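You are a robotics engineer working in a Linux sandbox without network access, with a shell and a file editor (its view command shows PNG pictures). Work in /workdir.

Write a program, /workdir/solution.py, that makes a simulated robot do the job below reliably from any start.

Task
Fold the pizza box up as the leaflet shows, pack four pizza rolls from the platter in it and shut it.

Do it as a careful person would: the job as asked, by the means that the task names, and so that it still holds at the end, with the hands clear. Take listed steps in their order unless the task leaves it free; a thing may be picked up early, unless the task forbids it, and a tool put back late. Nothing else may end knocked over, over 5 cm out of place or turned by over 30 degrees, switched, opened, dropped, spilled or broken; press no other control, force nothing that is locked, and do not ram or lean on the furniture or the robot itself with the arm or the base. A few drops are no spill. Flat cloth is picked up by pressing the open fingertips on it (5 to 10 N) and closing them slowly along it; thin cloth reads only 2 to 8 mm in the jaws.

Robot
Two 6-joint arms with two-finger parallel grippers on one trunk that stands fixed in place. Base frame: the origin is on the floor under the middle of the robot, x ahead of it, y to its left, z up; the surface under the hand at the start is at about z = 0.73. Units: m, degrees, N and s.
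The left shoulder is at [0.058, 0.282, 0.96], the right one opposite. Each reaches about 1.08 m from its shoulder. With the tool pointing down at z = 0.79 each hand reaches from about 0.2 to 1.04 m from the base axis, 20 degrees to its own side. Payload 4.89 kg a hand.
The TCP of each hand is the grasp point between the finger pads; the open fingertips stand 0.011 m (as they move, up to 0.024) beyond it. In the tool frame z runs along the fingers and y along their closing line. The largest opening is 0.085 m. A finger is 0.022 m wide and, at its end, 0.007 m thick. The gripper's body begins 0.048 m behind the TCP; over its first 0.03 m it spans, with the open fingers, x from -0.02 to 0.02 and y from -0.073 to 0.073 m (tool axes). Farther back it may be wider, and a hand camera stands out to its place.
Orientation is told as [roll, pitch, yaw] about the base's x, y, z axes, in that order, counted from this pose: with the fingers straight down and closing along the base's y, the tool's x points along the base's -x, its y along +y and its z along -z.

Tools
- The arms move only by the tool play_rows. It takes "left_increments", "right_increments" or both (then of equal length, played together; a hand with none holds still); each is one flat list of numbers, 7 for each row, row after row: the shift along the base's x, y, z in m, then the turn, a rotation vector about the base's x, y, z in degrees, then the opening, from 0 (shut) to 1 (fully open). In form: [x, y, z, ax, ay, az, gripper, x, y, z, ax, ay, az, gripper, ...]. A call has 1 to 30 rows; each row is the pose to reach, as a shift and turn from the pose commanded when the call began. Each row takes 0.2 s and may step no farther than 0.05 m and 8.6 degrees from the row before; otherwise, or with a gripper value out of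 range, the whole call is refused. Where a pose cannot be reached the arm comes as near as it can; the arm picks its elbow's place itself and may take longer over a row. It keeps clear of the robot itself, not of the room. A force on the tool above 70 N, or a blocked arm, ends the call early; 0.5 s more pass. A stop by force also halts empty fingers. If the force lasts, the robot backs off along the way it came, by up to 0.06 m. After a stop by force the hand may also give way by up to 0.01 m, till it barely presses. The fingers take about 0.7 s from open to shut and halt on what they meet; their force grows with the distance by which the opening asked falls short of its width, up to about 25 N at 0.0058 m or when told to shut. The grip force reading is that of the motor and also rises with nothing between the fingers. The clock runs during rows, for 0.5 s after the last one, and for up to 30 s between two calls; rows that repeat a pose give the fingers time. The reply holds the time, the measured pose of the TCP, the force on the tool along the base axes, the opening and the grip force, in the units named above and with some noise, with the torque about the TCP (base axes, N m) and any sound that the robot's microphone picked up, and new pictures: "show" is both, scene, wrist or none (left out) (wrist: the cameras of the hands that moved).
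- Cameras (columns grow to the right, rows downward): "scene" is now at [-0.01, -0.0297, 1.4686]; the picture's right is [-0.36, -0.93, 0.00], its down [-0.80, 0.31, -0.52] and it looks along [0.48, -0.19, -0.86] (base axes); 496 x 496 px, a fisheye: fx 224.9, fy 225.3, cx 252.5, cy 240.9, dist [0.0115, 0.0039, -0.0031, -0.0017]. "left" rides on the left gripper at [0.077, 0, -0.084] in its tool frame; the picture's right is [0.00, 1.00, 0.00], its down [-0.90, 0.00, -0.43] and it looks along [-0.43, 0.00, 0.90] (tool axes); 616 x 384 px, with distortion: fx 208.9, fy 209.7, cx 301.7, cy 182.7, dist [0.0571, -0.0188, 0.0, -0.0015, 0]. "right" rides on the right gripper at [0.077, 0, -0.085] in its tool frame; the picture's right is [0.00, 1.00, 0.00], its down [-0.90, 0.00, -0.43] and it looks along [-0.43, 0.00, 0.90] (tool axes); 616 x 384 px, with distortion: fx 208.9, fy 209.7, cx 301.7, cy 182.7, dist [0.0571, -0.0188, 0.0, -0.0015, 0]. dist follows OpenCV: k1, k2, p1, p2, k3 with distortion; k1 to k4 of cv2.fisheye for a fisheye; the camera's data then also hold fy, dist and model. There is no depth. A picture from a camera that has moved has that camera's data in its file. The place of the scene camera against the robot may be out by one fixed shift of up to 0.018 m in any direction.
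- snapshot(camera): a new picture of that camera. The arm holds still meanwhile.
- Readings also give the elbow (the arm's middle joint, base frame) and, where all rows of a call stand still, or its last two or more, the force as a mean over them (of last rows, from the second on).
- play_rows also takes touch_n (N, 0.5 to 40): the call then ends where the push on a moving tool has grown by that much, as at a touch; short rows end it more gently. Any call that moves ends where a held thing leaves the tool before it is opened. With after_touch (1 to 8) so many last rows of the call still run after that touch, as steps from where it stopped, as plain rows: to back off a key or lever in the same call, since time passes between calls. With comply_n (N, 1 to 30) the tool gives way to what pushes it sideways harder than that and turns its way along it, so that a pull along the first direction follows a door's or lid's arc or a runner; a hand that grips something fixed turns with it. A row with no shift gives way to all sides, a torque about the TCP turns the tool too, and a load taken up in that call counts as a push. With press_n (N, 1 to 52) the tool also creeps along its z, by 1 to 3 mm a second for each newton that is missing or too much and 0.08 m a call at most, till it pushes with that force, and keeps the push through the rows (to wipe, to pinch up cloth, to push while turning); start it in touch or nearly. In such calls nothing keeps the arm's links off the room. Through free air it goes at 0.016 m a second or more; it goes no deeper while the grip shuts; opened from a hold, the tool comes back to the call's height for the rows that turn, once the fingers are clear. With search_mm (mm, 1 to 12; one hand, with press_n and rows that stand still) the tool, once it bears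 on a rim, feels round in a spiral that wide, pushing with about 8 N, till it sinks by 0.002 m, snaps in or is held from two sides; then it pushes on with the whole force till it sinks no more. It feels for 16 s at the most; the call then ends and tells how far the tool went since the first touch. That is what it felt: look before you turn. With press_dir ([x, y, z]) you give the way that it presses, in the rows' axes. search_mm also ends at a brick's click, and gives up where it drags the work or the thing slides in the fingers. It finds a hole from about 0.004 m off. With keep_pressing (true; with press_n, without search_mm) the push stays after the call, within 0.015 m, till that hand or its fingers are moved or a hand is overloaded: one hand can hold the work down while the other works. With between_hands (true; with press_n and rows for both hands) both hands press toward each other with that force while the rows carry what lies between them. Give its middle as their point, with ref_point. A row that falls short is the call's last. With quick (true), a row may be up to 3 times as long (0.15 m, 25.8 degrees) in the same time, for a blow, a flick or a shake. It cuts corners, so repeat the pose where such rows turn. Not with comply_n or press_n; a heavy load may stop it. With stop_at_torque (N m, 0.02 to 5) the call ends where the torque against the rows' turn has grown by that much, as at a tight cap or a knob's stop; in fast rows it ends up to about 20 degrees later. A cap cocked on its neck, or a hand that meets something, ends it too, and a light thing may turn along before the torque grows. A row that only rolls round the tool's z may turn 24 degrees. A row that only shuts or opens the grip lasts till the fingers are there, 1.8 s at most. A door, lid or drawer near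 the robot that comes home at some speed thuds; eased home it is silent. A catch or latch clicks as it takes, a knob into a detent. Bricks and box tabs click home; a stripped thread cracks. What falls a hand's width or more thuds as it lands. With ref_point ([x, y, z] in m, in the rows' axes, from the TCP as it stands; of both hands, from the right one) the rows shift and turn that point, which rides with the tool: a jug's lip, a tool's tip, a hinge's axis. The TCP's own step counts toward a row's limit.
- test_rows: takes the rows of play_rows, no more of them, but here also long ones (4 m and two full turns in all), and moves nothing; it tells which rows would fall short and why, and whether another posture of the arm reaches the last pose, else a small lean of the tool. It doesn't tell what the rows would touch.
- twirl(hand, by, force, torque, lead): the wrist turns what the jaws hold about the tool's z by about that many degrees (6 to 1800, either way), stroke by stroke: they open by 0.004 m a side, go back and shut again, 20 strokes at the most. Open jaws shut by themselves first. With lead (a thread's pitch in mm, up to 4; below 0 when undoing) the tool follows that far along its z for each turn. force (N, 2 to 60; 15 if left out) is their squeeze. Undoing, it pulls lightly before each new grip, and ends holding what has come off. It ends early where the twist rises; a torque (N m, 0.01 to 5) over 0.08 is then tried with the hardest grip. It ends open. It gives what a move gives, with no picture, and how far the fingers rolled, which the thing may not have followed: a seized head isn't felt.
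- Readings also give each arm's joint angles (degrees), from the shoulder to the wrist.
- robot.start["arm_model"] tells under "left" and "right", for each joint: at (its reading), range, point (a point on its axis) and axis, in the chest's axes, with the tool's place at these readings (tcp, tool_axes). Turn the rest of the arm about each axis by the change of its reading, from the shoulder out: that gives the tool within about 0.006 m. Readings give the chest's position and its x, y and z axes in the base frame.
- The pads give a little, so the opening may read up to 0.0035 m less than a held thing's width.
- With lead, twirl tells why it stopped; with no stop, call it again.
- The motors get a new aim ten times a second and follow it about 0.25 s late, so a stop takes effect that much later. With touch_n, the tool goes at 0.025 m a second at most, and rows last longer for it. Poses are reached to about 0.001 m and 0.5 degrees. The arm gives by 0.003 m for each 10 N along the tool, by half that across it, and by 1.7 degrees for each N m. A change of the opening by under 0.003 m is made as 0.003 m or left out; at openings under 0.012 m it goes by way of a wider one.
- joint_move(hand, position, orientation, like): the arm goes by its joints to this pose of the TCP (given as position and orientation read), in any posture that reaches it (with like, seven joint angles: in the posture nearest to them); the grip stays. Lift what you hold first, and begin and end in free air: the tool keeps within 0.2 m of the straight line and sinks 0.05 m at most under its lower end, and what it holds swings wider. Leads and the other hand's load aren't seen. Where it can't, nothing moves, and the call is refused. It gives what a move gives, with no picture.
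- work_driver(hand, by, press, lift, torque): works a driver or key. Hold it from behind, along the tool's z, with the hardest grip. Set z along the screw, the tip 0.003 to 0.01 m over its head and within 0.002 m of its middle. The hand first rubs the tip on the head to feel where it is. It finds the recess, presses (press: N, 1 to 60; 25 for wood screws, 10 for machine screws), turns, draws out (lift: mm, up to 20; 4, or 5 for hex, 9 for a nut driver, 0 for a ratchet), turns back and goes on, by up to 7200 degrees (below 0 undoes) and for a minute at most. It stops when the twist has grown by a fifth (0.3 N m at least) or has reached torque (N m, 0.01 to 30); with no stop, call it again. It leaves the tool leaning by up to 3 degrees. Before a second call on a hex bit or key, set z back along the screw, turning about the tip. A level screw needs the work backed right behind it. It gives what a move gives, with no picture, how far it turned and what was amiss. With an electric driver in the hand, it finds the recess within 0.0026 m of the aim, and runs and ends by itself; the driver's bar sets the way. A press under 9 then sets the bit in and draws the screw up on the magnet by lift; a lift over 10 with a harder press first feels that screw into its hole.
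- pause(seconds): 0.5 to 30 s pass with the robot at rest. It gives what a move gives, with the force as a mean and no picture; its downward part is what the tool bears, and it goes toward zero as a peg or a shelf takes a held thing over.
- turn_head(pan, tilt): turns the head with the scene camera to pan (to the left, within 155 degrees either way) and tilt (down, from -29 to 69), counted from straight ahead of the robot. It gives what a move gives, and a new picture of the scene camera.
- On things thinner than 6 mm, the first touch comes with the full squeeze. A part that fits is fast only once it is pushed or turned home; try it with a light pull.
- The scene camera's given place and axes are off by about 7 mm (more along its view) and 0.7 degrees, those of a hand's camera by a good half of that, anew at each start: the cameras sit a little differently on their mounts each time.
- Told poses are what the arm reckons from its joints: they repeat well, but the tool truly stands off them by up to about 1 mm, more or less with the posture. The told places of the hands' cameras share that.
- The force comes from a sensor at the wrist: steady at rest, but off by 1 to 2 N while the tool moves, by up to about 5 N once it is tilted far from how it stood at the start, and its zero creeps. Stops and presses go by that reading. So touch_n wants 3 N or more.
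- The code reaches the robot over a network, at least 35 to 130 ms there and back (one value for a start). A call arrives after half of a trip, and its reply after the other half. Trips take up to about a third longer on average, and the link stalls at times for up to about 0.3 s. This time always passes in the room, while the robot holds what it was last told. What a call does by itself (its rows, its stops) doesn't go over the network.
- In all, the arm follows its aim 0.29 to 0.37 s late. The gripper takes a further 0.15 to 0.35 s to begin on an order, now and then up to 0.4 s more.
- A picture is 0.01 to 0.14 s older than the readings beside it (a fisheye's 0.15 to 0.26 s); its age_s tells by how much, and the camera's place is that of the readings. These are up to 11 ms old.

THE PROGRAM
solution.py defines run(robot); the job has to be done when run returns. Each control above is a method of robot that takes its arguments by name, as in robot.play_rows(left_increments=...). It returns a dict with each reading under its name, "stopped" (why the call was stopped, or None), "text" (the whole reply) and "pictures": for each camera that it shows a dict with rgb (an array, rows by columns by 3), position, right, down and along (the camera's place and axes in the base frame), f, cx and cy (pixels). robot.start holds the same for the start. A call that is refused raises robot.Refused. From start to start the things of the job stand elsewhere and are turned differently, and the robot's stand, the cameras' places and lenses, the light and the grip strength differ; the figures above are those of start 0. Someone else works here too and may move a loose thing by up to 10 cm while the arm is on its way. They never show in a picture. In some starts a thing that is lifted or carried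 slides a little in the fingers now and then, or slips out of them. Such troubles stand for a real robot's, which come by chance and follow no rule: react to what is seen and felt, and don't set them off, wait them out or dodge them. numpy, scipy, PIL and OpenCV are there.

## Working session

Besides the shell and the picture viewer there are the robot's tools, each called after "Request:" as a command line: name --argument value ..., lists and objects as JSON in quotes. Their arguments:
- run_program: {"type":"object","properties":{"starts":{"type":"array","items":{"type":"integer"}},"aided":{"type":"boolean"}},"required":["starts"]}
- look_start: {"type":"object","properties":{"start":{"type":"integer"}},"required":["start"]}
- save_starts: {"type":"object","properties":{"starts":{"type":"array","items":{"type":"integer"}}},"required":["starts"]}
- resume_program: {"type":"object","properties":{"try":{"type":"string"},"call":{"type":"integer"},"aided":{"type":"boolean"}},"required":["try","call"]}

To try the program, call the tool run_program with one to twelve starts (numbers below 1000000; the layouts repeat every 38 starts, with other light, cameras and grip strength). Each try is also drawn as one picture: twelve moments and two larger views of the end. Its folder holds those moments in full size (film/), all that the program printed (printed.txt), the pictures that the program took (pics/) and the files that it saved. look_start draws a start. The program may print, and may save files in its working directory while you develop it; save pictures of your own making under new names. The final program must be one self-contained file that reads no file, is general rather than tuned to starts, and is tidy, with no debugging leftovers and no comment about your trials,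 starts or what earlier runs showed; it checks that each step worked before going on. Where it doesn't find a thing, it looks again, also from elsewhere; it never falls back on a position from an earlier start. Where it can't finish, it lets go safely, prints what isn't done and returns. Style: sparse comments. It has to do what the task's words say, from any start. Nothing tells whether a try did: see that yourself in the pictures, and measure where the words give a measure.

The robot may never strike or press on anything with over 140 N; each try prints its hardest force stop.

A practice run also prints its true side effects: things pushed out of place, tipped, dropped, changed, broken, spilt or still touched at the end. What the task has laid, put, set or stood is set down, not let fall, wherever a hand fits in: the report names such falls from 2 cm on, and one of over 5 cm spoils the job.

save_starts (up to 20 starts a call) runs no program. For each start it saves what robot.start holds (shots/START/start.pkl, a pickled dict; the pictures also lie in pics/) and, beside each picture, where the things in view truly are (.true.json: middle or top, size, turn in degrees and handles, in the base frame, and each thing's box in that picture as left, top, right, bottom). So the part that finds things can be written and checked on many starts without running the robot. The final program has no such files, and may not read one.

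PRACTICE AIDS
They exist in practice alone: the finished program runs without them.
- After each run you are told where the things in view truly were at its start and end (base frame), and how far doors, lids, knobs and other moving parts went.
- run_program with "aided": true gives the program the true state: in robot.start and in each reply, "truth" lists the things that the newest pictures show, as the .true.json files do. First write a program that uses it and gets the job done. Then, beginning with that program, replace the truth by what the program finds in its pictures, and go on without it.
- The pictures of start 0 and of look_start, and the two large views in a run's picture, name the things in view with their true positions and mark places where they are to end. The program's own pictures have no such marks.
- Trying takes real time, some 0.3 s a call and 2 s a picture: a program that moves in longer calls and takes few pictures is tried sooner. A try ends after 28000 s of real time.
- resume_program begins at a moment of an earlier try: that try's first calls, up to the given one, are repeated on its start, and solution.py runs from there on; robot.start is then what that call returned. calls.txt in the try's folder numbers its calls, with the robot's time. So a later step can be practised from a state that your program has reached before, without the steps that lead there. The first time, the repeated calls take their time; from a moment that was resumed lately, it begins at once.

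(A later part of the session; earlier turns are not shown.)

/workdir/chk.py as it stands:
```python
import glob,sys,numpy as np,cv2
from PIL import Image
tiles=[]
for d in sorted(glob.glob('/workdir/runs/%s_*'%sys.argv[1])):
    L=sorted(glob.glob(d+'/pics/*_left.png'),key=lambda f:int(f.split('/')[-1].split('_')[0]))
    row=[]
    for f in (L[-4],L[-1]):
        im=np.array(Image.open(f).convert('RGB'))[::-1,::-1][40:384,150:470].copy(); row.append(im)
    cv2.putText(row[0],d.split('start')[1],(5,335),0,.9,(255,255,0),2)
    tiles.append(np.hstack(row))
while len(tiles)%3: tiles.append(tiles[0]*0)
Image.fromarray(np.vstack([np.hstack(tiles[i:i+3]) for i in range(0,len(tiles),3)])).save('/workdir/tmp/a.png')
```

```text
truly, at the start (base frame, m): pizza box middle [0.406, 0.333, 0.731], turned 179.0 degrees; pizza roll middle [0.548, 0.672, 0.745], turned -127.0 degrees; pizza box inside top [0.406, 0.331, 0.733], turned 179.0 degrees; pizza roll middle [0.456, 0.668, 0.745], turned 93.0 degrees; pizza roll middle [0.46, 0.584, 0.745], turned 163.0 degrees; pizza roll middle [0.552, 0.588, 0.745], turned -57.0 degrees; platter middle [0.504, 0.628, 0.735], turned -87.0 degrees; pizza box inner wall middle [0.408, 0.507, 0.731], turned to 0.0 degrees (shut 90.0, open 0.0); pizza box wall top middle [0.408, 0.479, 0.731], turned to -0.0 degrees (shut 90.0, open 0.0); pizza box front wall middle [0.407, 0.45, 0.731], turned to -0.0 degrees (shut 90.0, open 0.0); pizza box left front ear middle [0.519, 0.449, 0.731], turned to -0.0 degrees (shut 90.0, open 0.0); pizza box left lid wing middle [0.506, 0.099, 0.731], turned to 0.0 degrees (shut 90.0, open 0.0); pizza box lid middle [0.404, 0.103, 0.731], turned to 0.0 degrees (shut 90.0, open 0.0); pizza box lid flap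 middle [0.403, -0.004, 0.731], turned to 0.0 degrees (shut 90.0, open 0.0); pizza box right front ear middle [0.295, 0.451, 0.731], turned to -0.0 degrees (shut 90.0, open 0.0); pizza box left back ear middle [0.517, 0.215, 0.731], turned to 0.0 degrees (shut 90.0, open 0.0)
truly, at the end (base frame, m): pizza box wall top middle [0.449, 0.212, 0.783], turned to 80.7 degrees (shut 90.0, open 0.0); pizza box back wall middle [0.464, 0.033, 0.757], turned to 90.5 degrees (shut 90.0, open 0.0); pizza box front wall middle [0.448, 0.215, 0.757], turned to 89.5 degrees (shut 90.0, open 0.0); pizza box inner wall middle [0.449, 0.208, 0.758], turned to 98.4 degrees (shut 90.0, open 0.0); pizza box lid flap middle [0.45, 0.2, 0.759], turned to 102.6 degrees (shut 90.0, open 0.0); pizza box lid middle [0.457, 0.119, 0.781], turned to 90.5 degrees (shut 90.0, open 0.0); pizza box right lid wing middle [0.374, 0.115, 0.761], turned to 87.9 degrees (shut 90.0, open 0.0); pizza box left lid wing middle [0.539, 0.129, 0.761], turned to 87.9 degrees (shut 90.0, open 0.0); pizza box right side middle [0.37, 0.116, 0.757], turned to 89.8 degrees (shut 90.0, open 0.0); pizza box left side middle [0.543, 0.131, 0.757], turned to 89.7 degrees (shut 90.0, open 0.0); pizza box leaflet middle [0.832, 0.281, 0.863], turned -102.0 degrees; platter middle [0.504, 0.628, 0.735], turned -87.0 degrees
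truly, parts that move: pizza box inner wall turns from 90 (shut) to 0 (open) degrees: 0 at the start, -1.9 to 109.7 on the way, 98.4 at the end; pizza box wall top turns from 90 (shut) to 0 (open) degrees: -0 at the start, -0 to 148.8 on the way, 80.7 at the end; pizza box front wall turns from 90 (shut) to 0 (open) degrees: -0 at the start, -0 to 90.5 on the way, 89.5 at the end; pizza box left front ear turns from 90 (shut) to 0 (open) degrees: -0 at the start, -29.2 to 151.3 on the way, 89.6 at the end; pizza box left lid wing turns from 90 (shut) to 0 (open) degrees: 0 at the start, 0 to 114.2 on the way, 87.9 at the end; pizza box lid turns from 90 (shut) to 0 (open) degrees: 0 at the start, -1.3 to 90.5 on the way, 90.5 at the end; pizza box lid flap turns from 90 (shut) to 0 (open) degrees: 0 at the start, 0 to 172 on the way, 102.6 at the end; pizza box right front ear turns from 90 (shut) to 0 (open) degrees: -0 at the start, -40.1 to 151.9 on the way, 89.6 at the end
fold the left wing: the card slipped off the finger
The box is folded, packed and shut.

start 291: the program ran to its end; ended at 660 s after 324 calls; force stops 0; side effects: none; picture: runs/071_start291/film.png
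truly, at the start (base frame, m): pizza box middle [0.645, -0.137, 0.731], turned 144.0 degrees; pizza roll middle [0.817, 0.108, 0.745], turned 124.0 degrees; pizza box inside top [0.644, -0.138, 0.733], turned 144.0 degrees; pizza roll middle [0.866, 0.176, 0.745], turned 54.0 degrees; pizza roll middle [0.941, 0.122, 0.745], turned -166.0 degrees; pizza roll middle [0.892, 0.054, 0.745], turned -96.0 degrees; pizza box right back ear middle [0.486, -0.165, 0.731], turned to 0.0 degrees (shut 90.0, open 0.0); pizza box back wall middle [0.576, -0.231, 0.731], turned to -0.0 degrees (shut 90.0, open 0.0); pizza box right lid wing middle [0.426, -0.264, 0.731], turned to 0.0 degrees (shut 90.0, open 0.0); pizza box lid middle [0.51, -0.322, 0.731], turned to 0.0 degrees (shut 90.0, open 0.0); pizza box right side middle [0.555, -0.07, 0.731], turned to 0.0 degrees (shut 90.0, open 0.0); pizza box left back ear middle [0.667, -0.297, 0.731], turned to 0.0 degrees (shut 90.0, open 0.0); pizza box left lid wing middle [0.59, -0.385, 0.731], turned to 0.0 degrees (shut 90.0, open 0.0); pizza box left side middle [0.736, -0.203, 0.731], turned to 0.0 degrees (shut 90.0, open 0.0); pizza box lid flap middle [0.446, -0.408, 0.731], turned to 0.0 degrees (shut 90.0, open 0.0); pizza box right front ear middle [0.624, 0.024, 0.731], turned to -0.0 degrees (shut 90.0, open 0.0)
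truly, at the end (base frame, m): pizza box wall top middle [0.662, -0.007, 0.783], turned to 81.2 degrees (shut 90.0, open 0.0); pizza box front wall middle [0.663, -0.004, 0.757], turned to 89.5 degrees (shut 90.0, open 0.0); pizza box inner wall middle [0.66, -0.01, 0.758], turned to 97.9 degrees (shut 90.0, open 0.0); pizza box back wall middle [0.568, -0.161, 0.757], turned to 90.5 degrees (shut 90.0, open 0.0); pizza box lid middle [0.613, -0.087, 0.781], turned to 90.5 degrees (shut 90.0, open 0.0); pizza box left lid wing middle [0.686, -0.127, 0.761], turned to 87.9 degrees (shut 90.0, open 0.0); pizza box right lid wing middle [0.544, -0.041, 0.761], turned to 87.9 degrees (shut 90.0, open 0.0); pizza box right side middle [0.541, -0.038, 0.757], turned to 89.3 degrees (shut 90.0, open 0.0); pizza box left side middle [0.69, -0.128, 0.757], turned to 89.3 degrees (shut 90.0, open 0.0); platter middle [0.879, 0.115, 0.735], turned -126.0 degrees; pizza box leaflet middle [0.91, -0.307, 0.863], turned -118.0 degrees
truly, parts that move: pizza box right back ear turns from 90 (shut) to 0 (open) degrees: 0 at the start, -37.6 to 150.3 on the way, 90 at the end; pizza box back wall turns from 90 (shut) to 0 (open) degrees: -0 at the start, -0 to 90.5 on the way, 90.5 at the end; pizza box right lid wing turns from 90 (shut) to 0 (open) degrees: 0 at the start, 0 to 114 on the way, 87.9 at the end; pizza box lid turns from 90 (shut) to 0 (open) degrees: 0 at the start, -1.1 to 90.5 on the way, 90.5 at the end; pizza box right side turns from 90 (shut) to 0 (open) degrees: 0 at the start, 0 to 149.1 on the way, 89.3 at the end; pizza box left back ear turns from 90 (shut) to 0 (open) degrees: 0 at the start, -27.9 to 151.9 on the way, 90 at the end; pizza box left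 lid wing turns from 90 (shut) to 0 (open) degrees: 0 at the start, 0 to 112.2 on the way, 87.9 at the end; pizza box left side turns from 90 (shut) to 0 (open) degrees: 0 at the start, 0 to 146.8 on the way, 89.3 at the end
The box is folded, packed and shut.

start 292: the program ran to its end; ended at 726 s after 373 calls; force stops 0; side effects: none; picture: runs/071_start292/film.png
truly, at the start (base frame, m): pizza box middle [0.723, -0.209, 0.731], turned 127.0 degrees; pizza roll middle [0.947, 0.064, 0.745], turned 31.0 degrees; pizza box inside top [0.722, -0.21, 0.733], turned 127.0 degrees; pizza roll middle [0.889, -0.007, 0.745], turned 171.0 degrees; pizza roll middle [0.955, -0.06, 0.745], turned 101.0 degrees; pizza roll middle [1.013, 0.011, 0.745], turned -39.0 degrees; pizza box back wall middle [0.629, -0.279, 0.731], turned to -0.0 degrees (shut 90.0, open 0.0); pizza box left back ear middle [0.696, -0.368, 0.731], turned to 0.0 degrees (shut 90.0, open 0.0); pizza box left side middle [0.79, -0.299, 0.731], turned to 0.0 degrees (shut 90.0, open 0.0); pizza box lid middle [0.539, -0.346, 0.731], turned to 0.0 degrees (shut 90.0, open 0.0); pizza box left lid wing middle [0.597, -0.429, 0.731], turned to 0.0 degrees (shut 90.0, open 0.0); pizza box right back ear middle [0.563, -0.188, 0.731], turned to 0.0 degrees (shut 90.0, open 0.0); pizza box right side middle [0.656, -0.119, 0.731], turned to 0.0 degrees (shut 90.0, open 0.0); pizza box front wall middle [0.817, -0.139, 0.731], turned to -0.0 degrees (shut 90.0, open 0.0); pizza box left front ear middle [0.884, -0.228, 0.731], turned to -0.0 degrees (shut 90.0, open 0.0); pizza box right lid wing middle [0.476, -0.266, 0.731], turned to 0.0 degrees (shut 90.0, open 0.0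)
truly, at the end (base frame, m): pizza box wall top middle [0.684, -0.049, 0.783], turned to 80.8 degrees (shut 90.0, open 0.0); pizza box back wall middle [0.588, -0.202, 0.757], turned to 90.5 degrees (shut 90.0, open 0.0); pizza box front wall middle [0.685, -0.047, 0.757], turned to 89.5 degrees (shut 90.0, open 0.0); pizza box inner wall middle [0.682, -0.053, 0.758], turned to 98.3 degrees (shut 90.0, open 0.0); pizza box lid flap middle [0.678, -0.059, 0.76], turned to 102.6 degrees (shut 90.0, open 0.0); pizza box lid middle [0.634, -0.128, 0.781], turned to 90.3 degrees (shut 90.0, open 0.0); pizza box left lid wing middle [0.706, -0.17, 0.761], turned to 87.9 degrees (shut 90.0, open 0.0); pizza box right lid wing middle [0.566, -0.082, 0.761], turned to 88.0 degrees (shut 90.0, open 0.0); pizza box left side middle [0.71, -0.17, 0.757], turned to 89.8 degrees (shut 90.0, open 0.0); pizza box right side middle [0.563, -0.078, 0.757], turned to 90.0 degrees (shut 90.0, open 0.0); platter middle [0.951, 0.002, 0.735], turned 141.0 degrees
truly, parts that move: pizza box back wall turns from 90 (shut) to 0 (open) degrees: -0 at the start, -0 to 90.5 on the way, 90.5 at the end; pizza box left back ear turns from 90 (shut) to 0 (open) degrees: 0 at the start, -27.9 to 151.1 on the way, 90 at the end; pizza box left side turns from 90 (shut) to 0 (open) degrees: 0 at the start, 0 to 146.8 on the way, 89.8 at the end; pizza box lid turns from 90 (shut) to 0 (open) degrees: 0 at the start, -1.2 to 90.3 on the way, 90.3 at the end; pizza box left lid wing turns from 90 (shut) to 0 (open) degrees: 0 at the start, 0 to 112.1 on the way, 87.9 at the end; pizza box right back ear turns from 90 (shut) to 0 (open) degrees: 0 at the start, -35.2 to 151.3 on the way, 90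 at the end; pizza box right side turns from 90 (shut) to 0 (open) degrees: 0 at the start, 0 to 148.5 on the way, 90 at the end; pizza box front wall turns from 90 (shut) to 0 (open) degrees: -0 at the start, -0 to 90.5 on the way, 89.5 at the end
a roll has slipped out of the fingers
The box is folded, packed and shut.

start 294: the program ran to its end; ended at 676 s after 353 calls; force stops 0; side effects: none; picture: runs/071_start294/film.png
truly, at the start (base frame, m): pizza box middle [0.685, -0.147, 0.731], turned 158.0 degrees; pizza roll middle [1.011, 0.103, 0.745], turned -105.0 degrees; pizza box inside top [0.684, -0.148, 0.733], turned 158.0 degrees; pizza roll middle [1.07, 0.163, 0.745], turned -175.0 degrees; pizza roll middle [1.005, 0.228, 0.745], turned 45.0 degrees; pizza roll middle [0.946, 0.168, 0.745], turned 115.0 degrees; pizza box back wall middle [0.64, -0.255, 0.731], turned to -0.0 degrees (shut 90.0, open 0.0); pizza box right back ear middle [0.536, -0.212, 0.731], turned to 0.0 degrees (shut 90.0, open 0.0); pizza box lid middle [0.597, -0.358, 0.731], turned to 0.0 degrees (shut 90.0, open 0.0); pizza box right lid wing middle [0.502, -0.323, 0.731], turned to 0.0 degrees (shut 90.0, open 0.0); pizza box right side middle [0.581, -0.104, 0.731], turned to 0.0 degrees (shut 90.0, open 0.0); pizza box left back ear middle [0.744, -0.297, 0.731], turned to 0.0 degrees (shut 90.0, open 0.0); pizza box left lid wing middle [0.69, -0.401, 0.731], turned to 0.0 degrees (shut 90.0, open 0.0); pizza box lid flap middle [0.556, -0.458, 0.731], turned to 0.0 degrees (shut 90.0, open 0.0); pizza box left side middle [0.788, -0.189, 0.731], turned to 0.0 degrees (shut 90.0, open 0.0); pizza box front wall middle [0.729, -0.038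, 0.731], turned to -0.0 degrees (shut 90.0, open 0.0)
truly, at the end (base frame, m): pizza box wall top middle [0.685, -0.008, 0.783], turned to 81.4 degrees (shut 90.0, open 0.0); pizza box front wall middle [0.687, -0.005, 0.757], turned to 89.5 degrees (shut 90.0, open 0.0); pizza box inner wall middle [0.683, -0.011, 0.758], turned to 97.7 degrees (shut 90.0, open 0.0); pizza box back wall middle [0.597, -0.165, 0.757], turned to 90.5 degrees (shut 90.0, open 0.0); pizza box lid middle [0.64, -0.089, 0.781], turned to 90.8 degrees (shut 90.0, open 0.0); pizza box left lid wing middle [0.713, -0.127, 0.761], turned to 87.9 degrees (shut 90.0, open 0.0); pizza box right side middle [0.566, -0.043, 0.757], turned to 89.3 degrees (shut 90.0, open 0.0); pizza box left side middle [0.718, -0.127, 0.757], turned to 89.3 degrees (shut 90.0, open 0.0); platter middle [1.008, 0.166, 0.735], turned -135.0 degrees
truly, parts that move: pizza box back wall turns from 90 (shut) to 0 (open) degrees: -0 at the start, -0.1 to 90.5 on the way, 90.5 at the end; pizza box right back ear turns from 90 (shut) to 0 (open) degrees: 0 at the start, -38.8 to 150.8 on the way, 90 at the end; pizza box lid turns from 90 (shut) to 0 (open) degrees: 0 at the start, -1.1 to 90.8 on the way, 90.8 at the end; pizza box right lid wing turns from 90 (shut) to 0 (open) degrees: 0 at the start, 0 to 114.1 on the way, 87.9 at the end; pizza box right side turns from 90 (shut) to 0 (open) degrees: 0 at the start, 0 to 149.4 on the way, 89.3 at the end; pizza box left back ear turns from 90 (shut) to 0 (open) degrees: 0 at the start, -27.9 to 151.7 on the way, 90 at the end; pizza box left lid wing turns from 90 (shut) to 0 (open) degrees: 0 at the start, 0 to 113.8 on the way, 87.9 at the end; pizza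 box lid flap turns from 90 (shut) to 0 (open) degrees: 0 at the start, 0 to 172 on the way, 102.5 at the end
The box is folded, packed and shut.

start 295: the program ran to its end; ended at 705 s after 367 calls; force stops 0; side effects: none; picture: runs/071_start295/film.png
truly, at the start (base frame, m): pizza box middle [0.661, -0.119, 0.731], turned 146.0 degrees; pizza roll middle [0.842, 0.119, 0.745], turned 111.0 degrees; pizza box inside top [0.66, -0.121, 0.733], turned 146.0 degrees; pizza roll middle [0.903, 0.049, 0.745], turned -109.0 degrees; pizza roll middle [0.906, 0.174, 0.745], turned 41.0 degrees; pizza roll middle [0.966, 0.104, 0.745], turned -179.0 degrees; pizza box left back ear middle [0.687, -0.279, 0.731], turned to 0.0 degrees (shut 90.0, open 0.0); pizza box left side middle [0.754, -0.183, 0.731], turned to 0.0 degrees (shut 90.0, open 0.0); pizza box back wall middle [0.595, -0.216, 0.731], turned to -0.0 degrees (shut 90.0, open 0.0); pizza box left lid wing middle [0.614, -0.369, 0.731], turned to 0.0 degrees (shut 90.0, open 0.0); pizza box left front ear middle [0.82, -0.086, 0.731], turned to -0.0 degrees (shut 90.0, open 0.0); pizza box lid middle [0.531, -0.308, 0.731], turned to 0.0 degrees (shut 90.0, open 0.0); pizza box front wall middle [0.727, -0.023, 0.731], turned to -0.0 degrees (shut 90.0, open 0.0); pizza box right back ear middle [0.503, -0.152, 0.731], turned to 0.0 degrees (shut 90.0, open 0.0); pizza box right side middle [0.568, -0.056, 0.731], turned to 0.0 degrees (shut 90.0, open 0.0); pizza box wall top middle [0.744, 0.001, 0.731], turned to -0.0 degrees (shut 90.0, open 0.0)
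truly, at the end (base frame, m): pizza box wall top middle [0.698, -0.026, 0.783], turned to 81.3 degrees (shut 90.0, open 0.0); pizza box back wall middle [0.614, -0.185, 0.757], turned to 90.5 degrees (shut 90.0, open 0.0); pizza box front wall middle [0.7, -0.023, 0.757], turned to 89.5 degrees (shut 90.0, open 0.0); pizza box inner wall middle [0.697, -0.029, 0.758], turned to 97.8 degrees (shut 90.0, open 0.0); pizza box lid flap middle [0.693, -0.036, 0.759], turned to 102.5 degrees (shut 90.0, open 0.0); pizza box lid middle [0.655, -0.108, 0.781], turned to 90.5 degrees (shut 90.0, open 0.0); pizza box left lid wing middle [0.729, -0.144, 0.761], turned to 87.9 degrees (shut 90.0, open 0.0); pizza box right lid wing middle [0.583, -0.067, 0.761], turned to 87.9 degrees (shut 90.0, open 0.0); pizza box left side middle [0.734, -0.145, 0.757], turned to 89.3 degrees (shut 90.0, open 0.0); pizza box right side middle [0.58, -0.064, 0.757], turned to 89.6 degrees (shut 90.0, open 0.0); platter middle [0.904, 0.111, 0.735], turned -139.0 degrees
truly, parts that move: pizza box left back ear turns from 90 (shut) to 0 (open) degrees: 0 at the start, -27.9 to 152.1 on the way, 90 at the end; pizza box left side turns from 90 (shut) to 0 (open) degrees: 0 at the start, 0 to 146.7 on the way, 89.3 at the end; pizza box back wall turns from 90 (shut) to 0 (open) degrees: -0 at the start, -0 to 90.5 on the way, 90.5 at the end; pizza box left lid wing turns from 90 (shut) to 0 (open) degrees: 0 at the start, 0 to 111.3 on the way, 87.9 at the end; pizza box left front ear turns from 90 (shut) to 0 (open) degrees: -0 at the start, -27.9 to 151 on the way, 89.6 at the end; pizza box lid turns from 90 (shut) to 0 (open) degrees: 0 at the start, -1.1 to 90.5 on the way, 90.5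 at the end; pizza box front wall turns from 90 (shut) to 0 (open) degrees: -0 at the start, -0 to 90 on the way, 89.5 at the end; pizza box right back ear turns from 90 (shut) to 0 (open) degrees: 0 at the start, -39.3 to 151 on the way, 90 at the end
fold the left wing: the card slipped off the finger
fold the right wing: the card slipped off the finger
The box is folded, packed and shut.

start 296: the program ran to its end; ended at 632 s after 331 calls; force stops 0; side effects: none; picture: runs/071_start296/film.png
truly, at the start (base frame, m): pizza box middle [0.635, -0.018, 0.731], turned 104.0 degrees; pizza roll middle [0.94, 0.204, 0.745], turned 16.0 degrees; pizza box inside top [0.634, -0.019, 0.733], turned 104.0 degrees; pizza roll middle [0.99, 0.136, 0.745], turned -54.0 degrees; pizza roll middle [0.866, 0.149, 0.745], turned 156.0 degrees; pizza roll middle [0.916, 0.082, 0.745], turned 86.0 degrees; pizza box left side middle [0.663, -0.127, 0.731], turned to -0.0 degrees (shut 90.0, open 0.0); pizza box left back ear middle [0.55, -0.156, 0.731], turned to 0.0 degrees (shut 90.0, open 0.0); pizza box left front ear middle [0.777, -0.098, 0.731], turned to -0.0 degrees (shut 90.0, open 0.0); pizza box leaflet middle [0.946, -0.306, 0.863], turned -149.0 degrees; pizza box back wall middle [0.522, -0.048, 0.731], turned to -0.0 degrees (shut 90.0, open 0.0); pizza box left lid wing middle [0.435, -0.175, 0.731], turned to 0.0 degrees (shut 90.0, open 0.0); pizza box front wall middle [0.749, 0.011, 0.731], turned to -0.0 degrees (shut 90.0, open 0.0); pizza box right front ear middle [0.721, 0.119, 0.731], turned to 0.0 degrees (shut 90.0, open 0.0); pizza box wall top middle [0.777, 0.018, 0.731], turned to -0.0 degrees (shut 90.0,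 open 0.0); pizza box lid middle [0.413, -0.075, 0.731], turned to 0.0 degrees (shut 90.0, open 0.0)
truly, at the end (base frame, m): pizza box wall top middle [0.654, 0.052, 0.783], turned to 81.6 degrees (shut 90.0, open 0.0); pizza box front wall middle [0.656, 0.055, 0.757], turned to 89.5 degrees (shut 90.0, open 0.0); pizza box inner wall middle [0.652, 0.049, 0.758], turned to 97.6 degrees (shut 90.0, open 0.0); pizza box back wall middle [0.572, -0.108, 0.757], turned to 90.5 degrees (shut 90.0, open 0.0); pizza box lid middle [0.612, -0.03, 0.781], turned to 90.6 degrees (shut 90.0, open 0.0); pizza box left lid wing middle [0.686, -0.066, 0.761], turned to 88.0 degrees (shut 90.0, open 0.0); pizza box right side middle [0.537, 0.013, 0.757], turned to 89.9 degrees (shut 90.0, open 0.0); pizza box left side middle [0.691, -0.066, 0.757], turned to 89.8 degrees (shut 90.0, open 0.0); platter middle [0.928, 0.143, 0.735], turned 126.0 degrees; pizza box leaflet middle [0.946, -0.306, 0.863], turned -149.0 degrees
truly, parts that move: pizza box left side turns from 90 (shut) to 0 (open) degrees: -0 at the start, -0 to 146.8 on the way, 89.8 at the end; pizza box left back ear turns from 90 (shut) to 0 (open) degrees: 0 at the start, -27.9 to 151.3 on the way, 90 at the end; pizza box left front ear turns from 90 (shut) to 0 (open) degrees: -0 at the start, -27.9 to 150.7 on the way, 89.6 at the end; pizza box back wall turns from 90 (shut) to 0 (open) degrees: -0 at the start, -0.1 to 90.5 on the way, 90.5 at the end; pizza box left lid wing turns from 90 (shut) to 0 (open) degrees: 0 at the start, 0 to 113.3 on the way, 88 at the end; pizza box front wall turns from 90 (shut) to 0 (open) degrees: -0 at the start, -0 to 89.9 on the way, 89.5 at the end; pizza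 box right front ear turns from 90 (shut) to 0 (open) degrees: 0 at the start, -30 to 153 on the way, 89.6 at the end; pizza box wall top turns from 90 (shut) to 0 (open) degrees: -0 at the start, -0 to 145.8 on the way, 81.6 at the end
The box is folded, packed and shut.

start 298: the program ran to its end; ended at 682 s after 357 calls; force stops 0; side effects: none; picture: runs/071_start298/film.png
truly, at the start (base frame, m): pizza box middle [0.419, 0.348, 0.731], turned 180.0 degrees; pizza roll middle [0.446, 0.636, 0.745], turned 160.0 degrees; pizza box inside top [0.419, 0.347, 0.733], turned 180.0 degrees; pizza roll middle [0.538, 0.636, 0.745], turned -60.0 degrees; pizza roll middle [0.538, 0.72, 0.745], turned -130.0 degrees; pizza roll middle [0.446, 0.72, 0.745], turned 90.0 degrees; pizza box left lid wing middle [0.52, 0.115, 0.731], turned to 0.0 degrees (shut 90.0, open 0.0); pizza box lid flap middle [0.417, 0.012, 0.731], turned to 0.0 degrees (shut 90.0, open 0.0); pizza box lid middle [0.418, 0.119, 0.731], turned to 0.0 degrees (shut 90.0, open 0.0); platter middle [0.492, 0.678, 0.735], turned -90.0 degrees; pizza box left front ear middle [0.532, 0.465, 0.731], turned to -0.0 degrees (shut 90.0, open 0.0); pizza box inner wall middle [0.42, 0.523, 0.731], turned to 0.0 degrees (shut 90.0, open 0.0); pizza box right lid wing middle [0.316, 0.116, 0.731], turned to 0.0 degrees (shut 90.0, open 0.0); pizza box wall top middle [0.42, 0.495, 0.731], turned to -0.0 degrees (shut 90.0, open 0.0); pizza box back wall middle [0.418, 0.231, 0.731], turned to -0.0 degrees (shut 90.0, open 0.0); pizza box left back ear middle [0.53, 0.231, 0.731], turned to 0.0 degrees (shut 90.0, open 0.0)
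truly, at the end (base frame, m): pizza box inside top [0.459, 0.079, 0.733], turned -179.0 degrees; pizza box wall top middle [0.458, 0.169, 0.783], turned to 81.0 degrees (shut 90.0, open 0.0); pizza box back wall middle [0.46, -0.011, 0.757], turned to 90.5 degrees (shut 90.0, open 0.0); pizza box front wall middle [0.458, 0.172, 0.757], turned to 89.5 degrees (shut 90.0, open 0.0); pizza box inner wall middle [0.458, 0.165, 0.758], turned to 98.1 degrees (shut 90.0, open 0.0); pizza box lid middle [0.459, 0.076, 0.781], turned to 90.6 degrees (shut 90.0, open 0.0); pizza box right lid wing middle [0.376, 0.078, 0.761], turned to 88.0 degrees (shut 90.0, open 0.0); pizza box left lid wing middle [0.542, 0.08, 0.761], turned to 88.0 degrees (shut 90.0, open 0.0); pizza box right side middle [0.373, 0.08, 0.757], turned to 90.4 degrees (shut 90.0, open 0.0); pizza box left side middle [0.545, 0.082, 0.757], turned to 90.3 degrees (shut 90.0, open 0.0)
truly, parts that move: pizza box left lid wing turns from 90 (shut) to 0 (open) degrees: 0 at the start, 0 to 113.2 on the way, 88 at the end; pizza box lid flap turns from 90 (shut) to 0 (open) degrees: 0 at the start, 0 to 172 on the way, 102.5 at the end; pizza box lid turns from 90 (shut) to 0 (open) degrees: 0 at the start, -1.2 to 90.6 on the way, 90.6 at the end; pizza box left front ear turns from 90 (shut) to 0 (open) degrees: -0 at the start, -27.9 to 152.5 on the way, 89.6 at the end; pizza box inner wall turns from 90 (shut) to 0 (open) degrees: 0 at the start, -1.5 to 108.5 on the way, 98.1 at the end; pizza box right lid wing turns from 90 (shut) to 0 (open) degrees: 0 at the start, 0 to 113.5 on the way, 88 at the end; pizza box wall top turns from 90 (shut) to 0 (open) degrees: -0 at the start, -0 to 148.6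 on the way, 81 at the end; pizza box back wall turns from 90 (shut) to 0 (open) degrees: -0 at the start, -0 to 90.5 on the way, 90.5 at the end
raise the right side: a hand cannot reach its place
The box is folded, packed and shut.

start 299: the program ran to its end; ended at 669 s after 342 calls; force stops 0; side effects: none; picture: runs/071_start299/film.png
truly, at the start (base frame, m): pizza box middle [0.549, 0.278, 0.731], turned -169.0 degrees; pizza roll middle [0.477, 0.703, 0.745], turned 71.0 degrees; pizza box inside top [0.549, 0.277, 0.733], turned -169.0 degrees; pizza roll middle [0.538, 0.634, 0.745], turned -69.0 degrees; pizza roll middle [0.475, 0.579, 0.745], turned -139.0 degrees; pizza roll middle [0.414, 0.648, 0.745], turned 1.0 degrees; pizza box right lid wing middle [0.495, 0.03, 0.731], turned to 0.0 degrees (shut 90.0, open 0.0); pizza box right back ear middle [0.462, 0.142, 0.731], turned to 0.0 degrees (shut 90.0, open 0.0); pizza box lid middle [0.594, 0.054, 0.731], turned to 0.0 degrees (shut 90.0, open 0.0); pizza box back wall middle [0.572, 0.163, 0.731], turned to -0.0 degrees (shut 90.0, open 0.0); pizza box right side middle [0.439, 0.256, 0.731], turned to 0.0 degrees (shut 90.0, open 0.0); pizza box lid flap middle [0.616, -0.052, 0.731], turned to 0.0 degrees (shut 90.0, open 0.0); platter middle [0.476, 0.641, 0.735], turned 41.0 degrees; pizza box left lid wing middle [0.695, 0.071, 0.731], turned to 0.0 degrees (shut 90.0, open 0.0); pizza box left back ear middle [0.682, 0.186, 0.731], turned to 0.0 degrees (shut 90.0, open 0.0); pizza box inner wall middle [0.514, 0.45, 0.731], turned to -0.0 degrees (shut 90.0, open 0.0)
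truly, at the end (base frame, m): pizza box wall top middle [0.459, 0.176, 0.783], turned to 80.9 degrees (shut 90.0, open 0.0); pizza box back wall middle [0.46, -0.004, 0.757], turned to 90.5 degrees (shut 90.0, open 0.0); pizza box front wall middle [0.459, 0.18, 0.757], turned to 89.5 degrees (shut 90.0, open 0.0); pizza box inner wall middle [0.459, 0.173, 0.758], turned to 98.2 degrees (shut 90.0, open 0.0); pizza box lid flap middle [0.459, 0.165, 0.759], turned to 102.6 degrees (shut 90.0, open 0.0); pizza box lid middle [0.459, 0.083, 0.781], turned to 90.4 degrees (shut 90.0, open 0.0); pizza box left lid wing middle [0.542, 0.087, 0.761], turned to 87.9 degrees (shut 90.0, open 0.0); pizza box right side middle [0.372, 0.087, 0.757], turned to 89.3 degrees (shut 90.0, open 0.0); pizza box left side middle [0.546, 0.088, 0.757], turned to 89.6 degrees (shut 90.0, open 0.0)
truly, parts that move: pizza box right lid wing turns from 90 (shut) to 0 (open) degrees: 0 at the start, 0 to 113.8 on the way, 87.9 at the end; pizza box right back ear turns from 90 (shut) to 0 (open) degrees: 0 at the start, -27.9 to 150.8 on the way, 90 at the end; pizza box lid turns from 90 (shut) to 0 (open) degrees: 0 at the start, -1.4 to 90.4 on the way, 90.4 at the end; pizza box back wall turns from 90 (shut) to 0 (open) degrees: -0 at the start, -0 to 90.5 on the way, 90.5 at the end; pizza box right side turns from 90 (shut) to 0 (open) degrees: 0 at the start, 0 to 146.8 on the way, 89.3 at the end; pizza box lid flap turns from 90 (shut) to 0 (open) degrees: 0 at the start, 0 to 172 on the way, 102.6 at the end; pizza box left lid wing turns from 90 (shut) to 0 (open) degrees: 0 at the start, 0 to 115.1 on the way, 87.9 at the end; pizza box left back ear turns from 90 (shut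) to 0 (open) degrees: 0 at the start, -27.9 to 153.3 on the way, 90 at the end
The box is folded, packed and shut.

start 300: the program ran to its end; ended at 709 s after 366 calls; force stops 0; side effects: none; picture: runs/071_start300/film.png
truly, at the start (base frame, m): pizza box middle [0.588, 0.254, 0.731], turned -160.0 degrees; pizza roll middle [0.645, 0.583, 0.745], turned -58.0 degrees; pizza box inside top [0.588, 0.252, 0.733], turned -160.0 degrees; pizza roll middle [0.553, 0.58, 0.745], turned 162.0 degrees; pizza roll middle [0.551, 0.664, 0.745], turned 92.0 degrees; pizza roll middle [0.643, 0.667, 0.745], turned -128.0 degrees; platter middle [0.598, 0.623, 0.735], turned -88.0 degrees; pizza box right back ear middle [0.522, 0.106, 0.731], turned to 0.0 degrees (shut 90.0, open 0.0); pizza box inner wall middle [0.529, 0.418, 0.731], turned to -0.0 degrees (shut 90.0, open 0.0); pizza box right side middle [0.482, 0.216, 0.731], turned to 0.0 degrees (shut 90.0, open 0.0); pizza box right lid wing middle [0.57, 0.0, 0.731], turned to 0.0 degrees (shut 90.0, open 0.0); pizza box wall top middle [0.539, 0.391, 0.731], turned to -0.0 degrees (shut 90.0, open 0.0); pizza box back wall middle [0.627, 0.143, 0.731], turned to -0.0 degrees (shut 90.0, open 0.0); pizza box front wall middle [0.548, 0.364, 0.731], turned to -0.0 degrees (shut 90.0, open 0.0); pizza box lid middle [0.665, 0.038, 0.731], turned to 0.0 degrees (shut 90.0, open 0.0); pizza box right front ear middle [0.443, 0.327, 0.731], turned to -0.0 degrees (shut 90.0, open 0.0)
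truly, at the end (base frame, m): pizza box wall top middle [0.554, 0.194, 0.783], turned to 81.5 degrees (shut 90.0, open 0.0); pizza box back wall middle [0.51, 0.02, 0.757], turned to 90.5 degrees (shut 90.0, open 0.0); pizza box front wall middle [0.554, 0.197, 0.757], turned to 89.5 degrees (shut 90.0, open 0.0); pizza box inner wall middle [0.553, 0.191, 0.758], turned to 97.6 degrees (shut 90.0, open 0.0); pizza box lid flap middle [0.551, 0.183, 0.759], turned to 102.6 degrees (shut 90.0, open 0.0); pizza box lid middle [0.531, 0.104, 0.781], turned to 90.5 degrees (shut 90.0, open 0.0); pizza box right lid wing middle [0.452, 0.127, 0.761], turned to 88.1 degrees (shut 90.0, open 0.0); pizza box left lid wing middle [0.612, 0.087, 0.761], turned to 88.0 degrees (shut 90.0, open 0.0); pizza box right side middle [0.449, 0.129, 0.757], turned to 90.6 degrees (shut 90.0, open 0.0); pizza box left side middle [0.616, 0.087, 0.757], turned to 90.0 degrees (shut 90.0, open 0.0); pizza box leaflet middle [0.872, 0.336, 0.863], turned -87.0 degrees; platter middle [0.598, 0.623, 0.735], turned -88.0 degrees
truly, parts that move: pizza box right back ear turns from 90 (shut) to 0 (open) degrees: 0 at the start, -38.3 to 151 on the way, 90 at the end; pizza box inner wall turns from 90 (shut) to 0 (open) degrees: -0 at the start, -1.8 to 108.5 on the way, 97.6 at the end; pizza box right side turns from 90 (shut) to 0 (open) degrees: 0 at the start, 0 to 149.3 on the way, 90.6 at the end; pizza box right lid wing turns from 90 (shut) to 0 (open) degrees: 0 at the start, 0 to 111.8 on the way, 88.1 at the end; pizza box wall top turns from 90 (shut) to 0 (open) degrees: -0 at the start, -0 to 147.9 on the way, 81.5 at the end; pizza box back wall turns from 90 (shut) to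 0 (open) degrees: -0 at the start, -0.1 to 90.5 on the way, 90.5 at the end; pizza box front wall turns from 90 (shut) to 0 (open) degrees: -0 at the start, -0 to 89.9 on the way, 89.5 at the end; pizza box lid turns from 90 (shut) to 0 (open) degrees: 0 at the start, -1.4 to 90.5 on the way, 90.5 at the end
raise the front wall: the front wall does not stay up
fold the right wing: the card slipped off the finger
The box is folded, packed and shut.
```

```bash
cd /workdir; export OMP_NUM_THREADS=1; cmp solution.py solution_071.py && echo same; ls -d runs/071_*; for d in runs/071_*; do echo "== $d: $(tr '\n' '|' < $d/printed.txt)"; done; python3 chk.py 071
```

```text
same
runs/071_start286
runs/071_start287
runs/071_start288
runs/071_start290
runs/071_start291
runs/071_start292
runs/071_start294
runs/071_start295
runs/071_start296
runs/071_start298
runs/071_start299
runs/071_start300
== runs/071_start286: raise the front wall: the card slipped off the finger|The box is folded, packed and shut.|
== runs/071_start287: fold the left wing: the card slipped off the finger|The box is folded, packed and shut.|
== runs/071_start288: The box is folded, packed and shut.|
== runs/071_start290: fold the left wing: the card slipped off the finger|The box is folded, packed and shut.|
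== runs/071_start291: The box is folded, packed and shut.|
== runs/071_start292: a roll has slipped out of the fingers|The box is folded, packed and shut.|
== runs/071_start294: The box is folded, packed and shut.|
== runs/071_start295: fold the left wing: the card slipped off the finger|fold the right wing: the card slipped off the finger|The box is folded, packed and shut.|
== runs/071_start296: The box is folded, packed and shut.|
== runs/071_start298: raise the right side: a hand cannot reach its place|The box is folded, packed and shut.|
== runs/071_start299: The box is folded, packed and shut.|
== runs/071_start300: raise the front wall: the front wall does not stay up|fold the right wing: the card slipped off the finger|The box is folded, packed and shut.|
```

View /workdir/tmp/a.png

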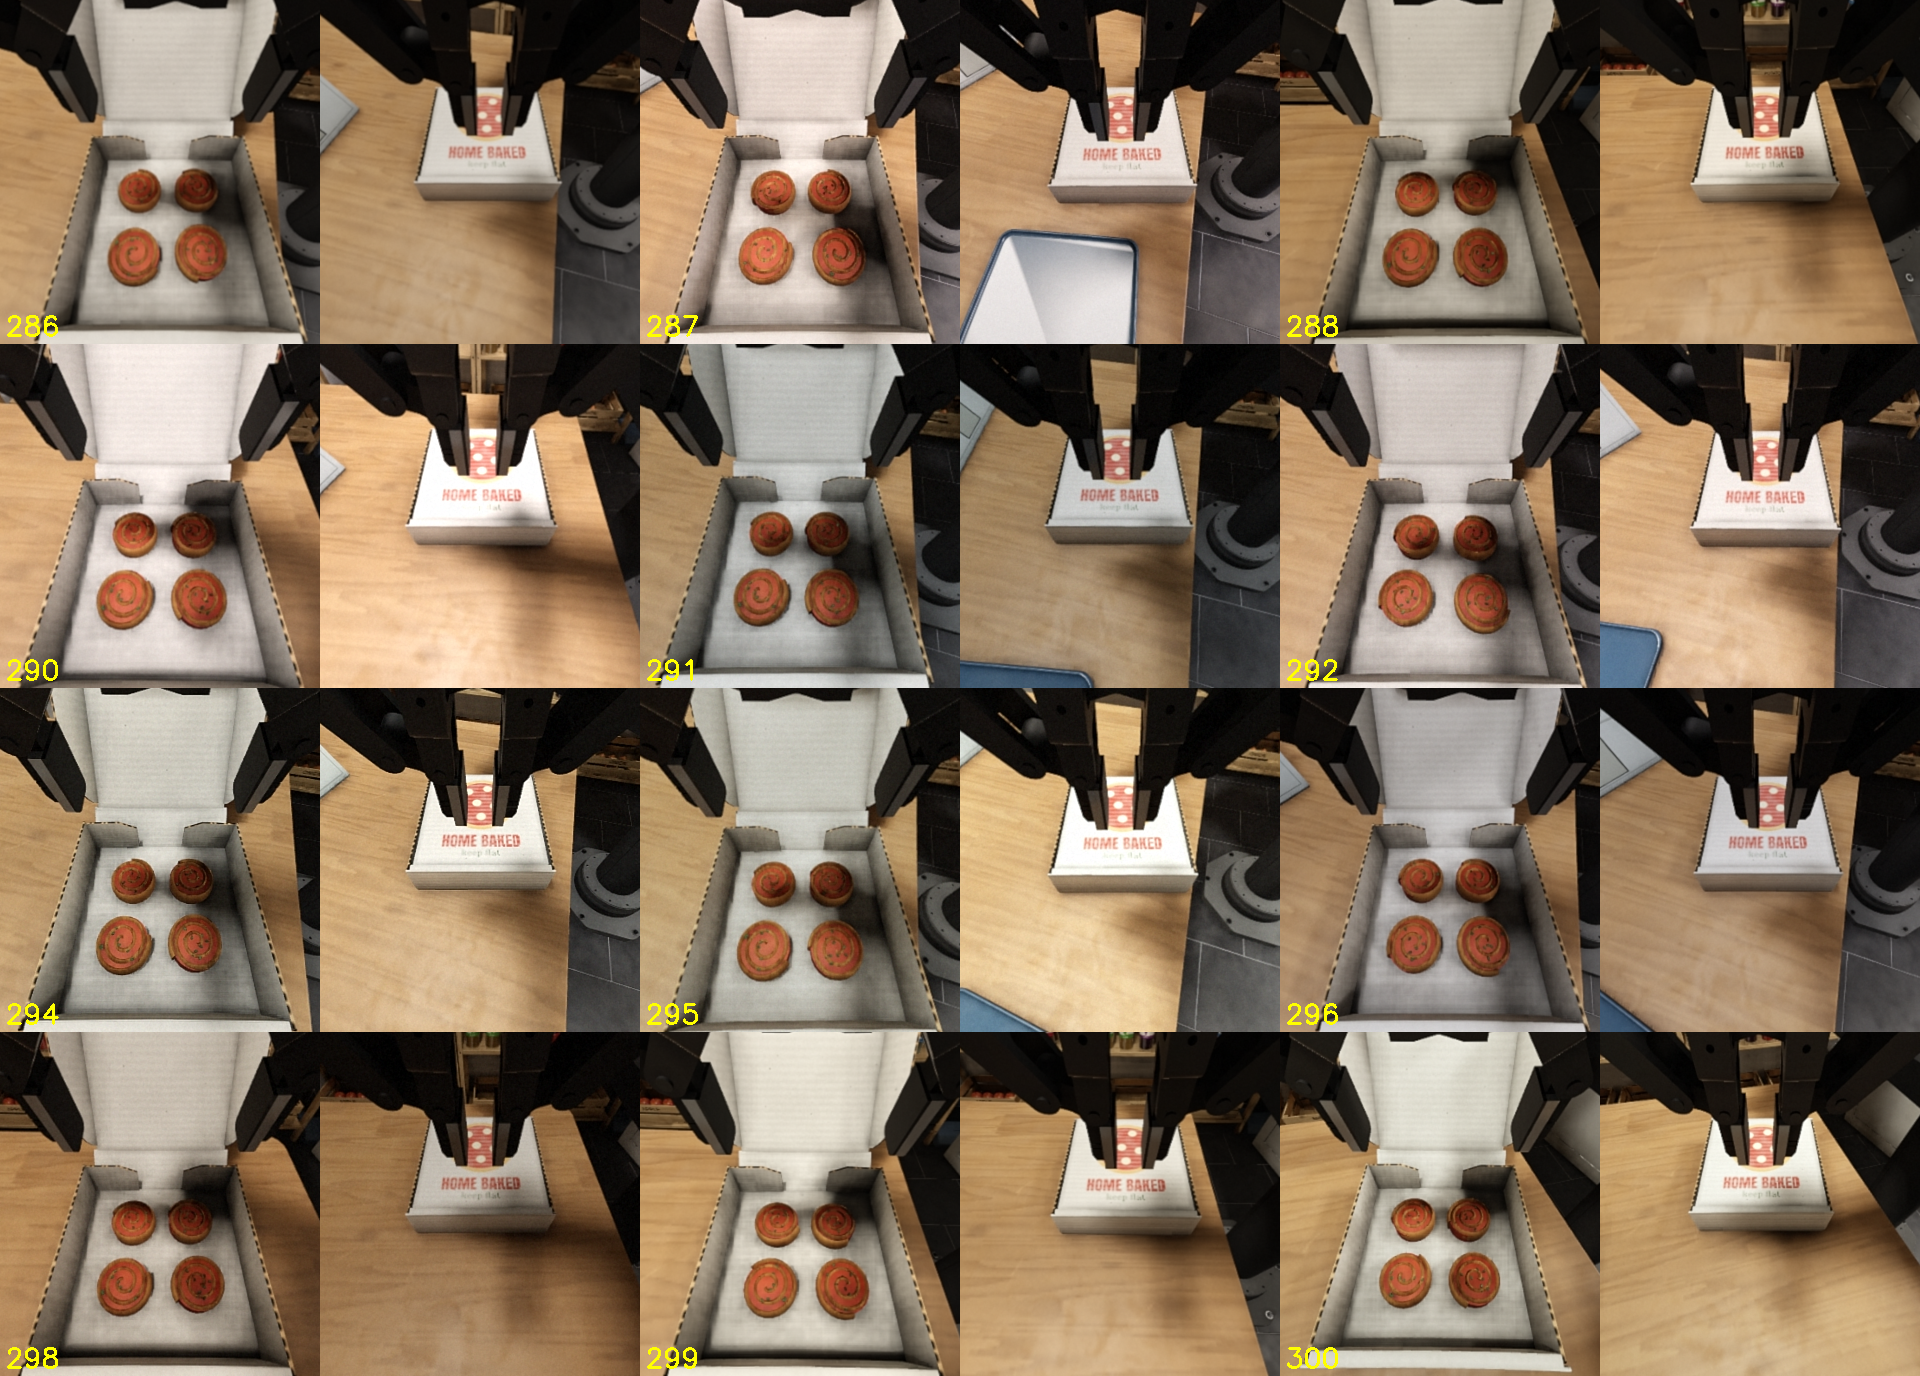

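```bash
cd /workdir; export OMP_NUM_THREADS=1
head -5 runs/071_start292/calls.txt | cut -c1-220; grep -n -i -E "held|stop|short|thud" runs/071_start292/calls.txt | cut -c1-200 | tail -12; echo; grep -n -i -E "short|reach" runs/071_start298/calls.txt | cut -c1-260 | head; ls runs/071_start292/pics/*_left.png | tail -24 | xargs -n1 basename | tr '\n' ' '
python3 - <<'E'
import glob,numpy as np,cv2
from PIL import Image
L=sorted(glob.glob('/workdir/runs/071_start292/pics/*_left.png'),key=lambda f:int(f.split('/')[-1].split('_')[0]))[-23:-3]
ims=[]
for f in L:
    im=cv2.resize(np.array(Image.open(f).convert('RGB'))[::-1,::-1],None,fx=.6,fy=.6,interpolation=cv2.INTER_AREA).copy()
    cv2.putText(im,f.split('/')[-1].split('_')[0],(5,220),0,.7,(255,255,0),2); ims.append(im)
Image.fromarray(np.vstack([np.hstack(ims[i:i+5]) for i in range(0,20,5)])).save('/workdir/tmp/b.png')
E
```

```text
1 5.8 s play_rows
2 5.9 s snapshot
3 6.0 s snapshot
4 6.1 s snapshot
5 9.3 s play_rows

265_left.png 269_left.png 272_left.png 274_left.png 287_left.png 290_left.png 292_left.png 305_left.png 308_left.png 310_left.png 323_left.png 326_left.png 339_left.png 342_left.png 344_left.png 357_left.png 361_left.png 363_left.png 377_left.png 380_left.png 392_left.png 394_left.png 407_left.png 421_left.png 
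```

View /workdir/tmp/b.png

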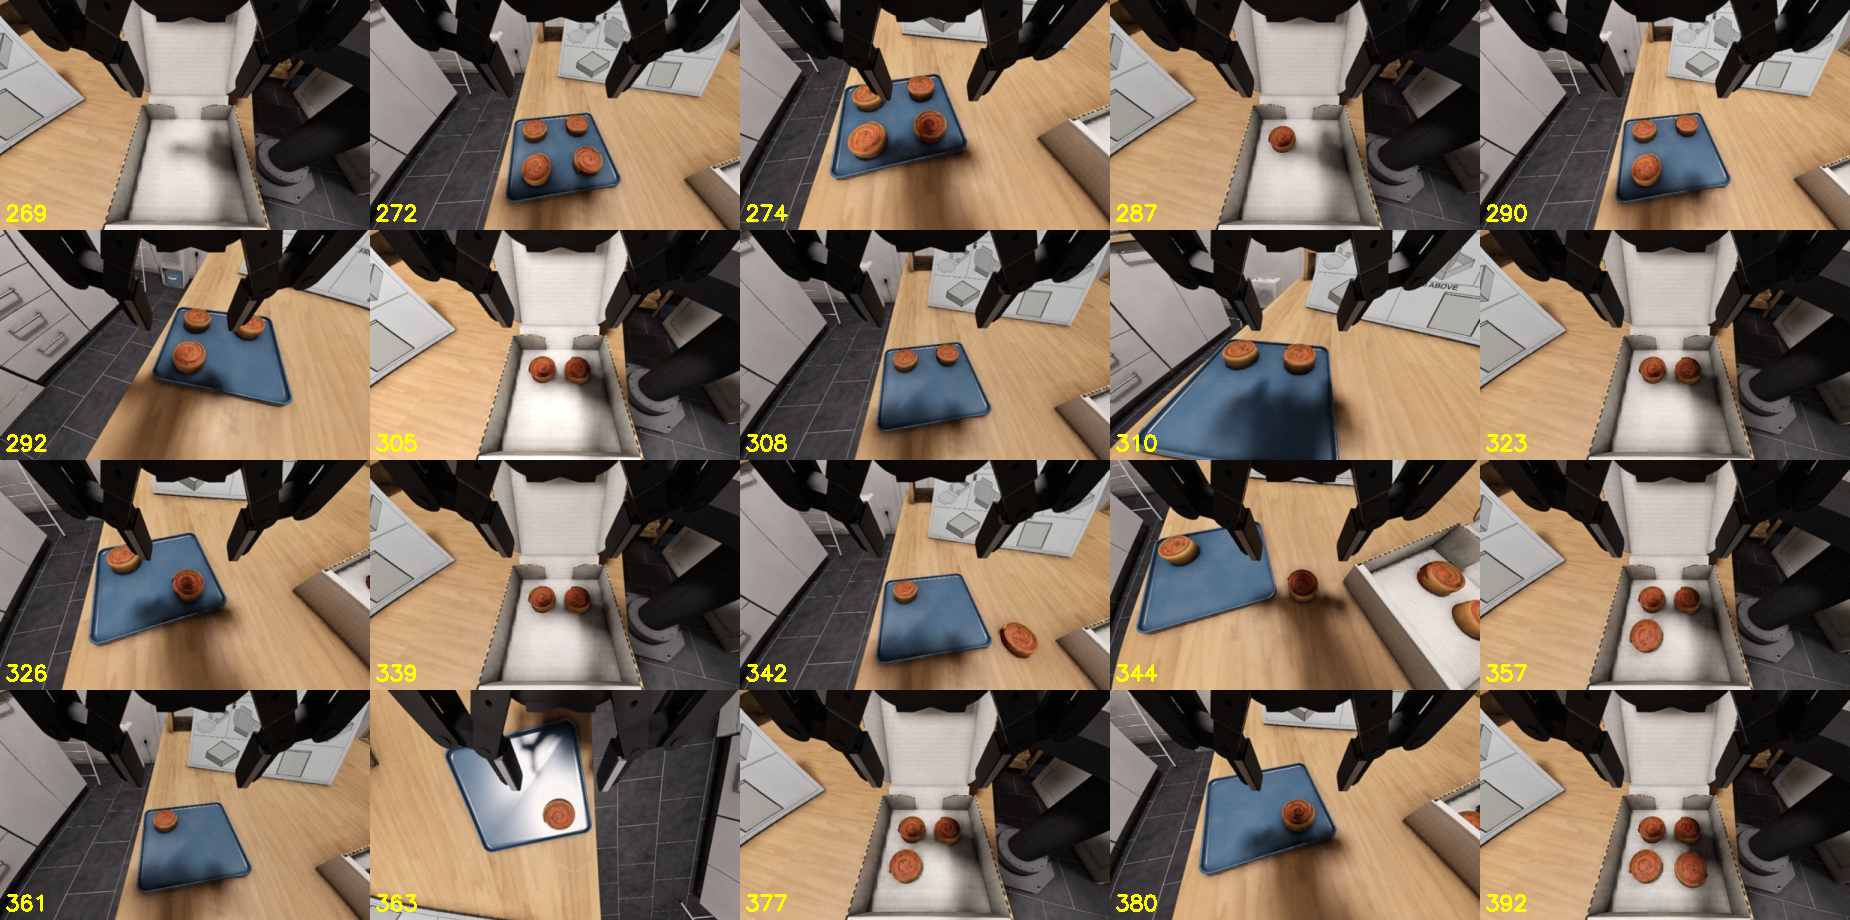

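```bash
cd /workdir; sed -n 1,14p solution.py; grep -n "#" solution.py | cut -c1-140; grep -n "print(" solution.py
```

```text
"""Fold a flat pizza box as its leaflet shows, pack four pizza rolls into it and shut it.

The box frame lies on the table under the middle of the base, with y toward the lid. The left hand
works on the front half of the box and the right hand on the back half; one holds while the other folds.
"""
import contextlib
import itertools
import re

import cv2
import numpy as np
from scipy.spatial import cKDTree
from scipy.spatial.transform import Rotation

73:# ---------------------------------------------------------------- the box
209:# ---------------------------------------------------------------- seeing
450:    # a lid that is down hides the walls, so these have a say too
479:# ---------------------------------------------------------------- tool poses and reach
552:# ---------------------------------------------------------------- where to work
710:# ---------------------------------------------------------------- moving
778:                # also reported when card springs off a finger, so the caller judges by what it sees and feels
825:# ---------------------------------------------------------------- working on the box
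936:            # the creased back wall tips the base up a little while the lid is held flat
1009:            # nearly in line with the holding hand, or the push would turn the box
1038:# ---------------------------------------------------------------- finding and placing the blank
1112:        # no hand gets at a front corner, so draw the blank back by its wings first
1206:# ---------------------------------------------------------------- folding
1257:        # a light push makes the lower of the two creases give, which the tabs need to reach their slots
1308:    # the tabs scrape over the base, and rocking the jaws keeps them going
1434:# ---------------------------------------------------------------- packing
1577:        # a fingertip has come down on the platter's rim, and gets past it closer to the roll
1714:            # too slanted to be set down between the walls: bring it nearer on the platter first
1727:# ---------------------------------------------------------------- shutting
1829:# ---------------------------------------------------------------- the job
1637:        print('a roll has slipped out of the fingers')
1708:            print('a roll lies upside down and', 'is being turned over' if room else 'cannot be turned over')
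1864:            print(f'{title}: {setback}')
1873:            print('Not done:', ', '.join(title for title, *_ in STEPS[index:]))
1875:    print('The box is folded, packed and shut.')
```

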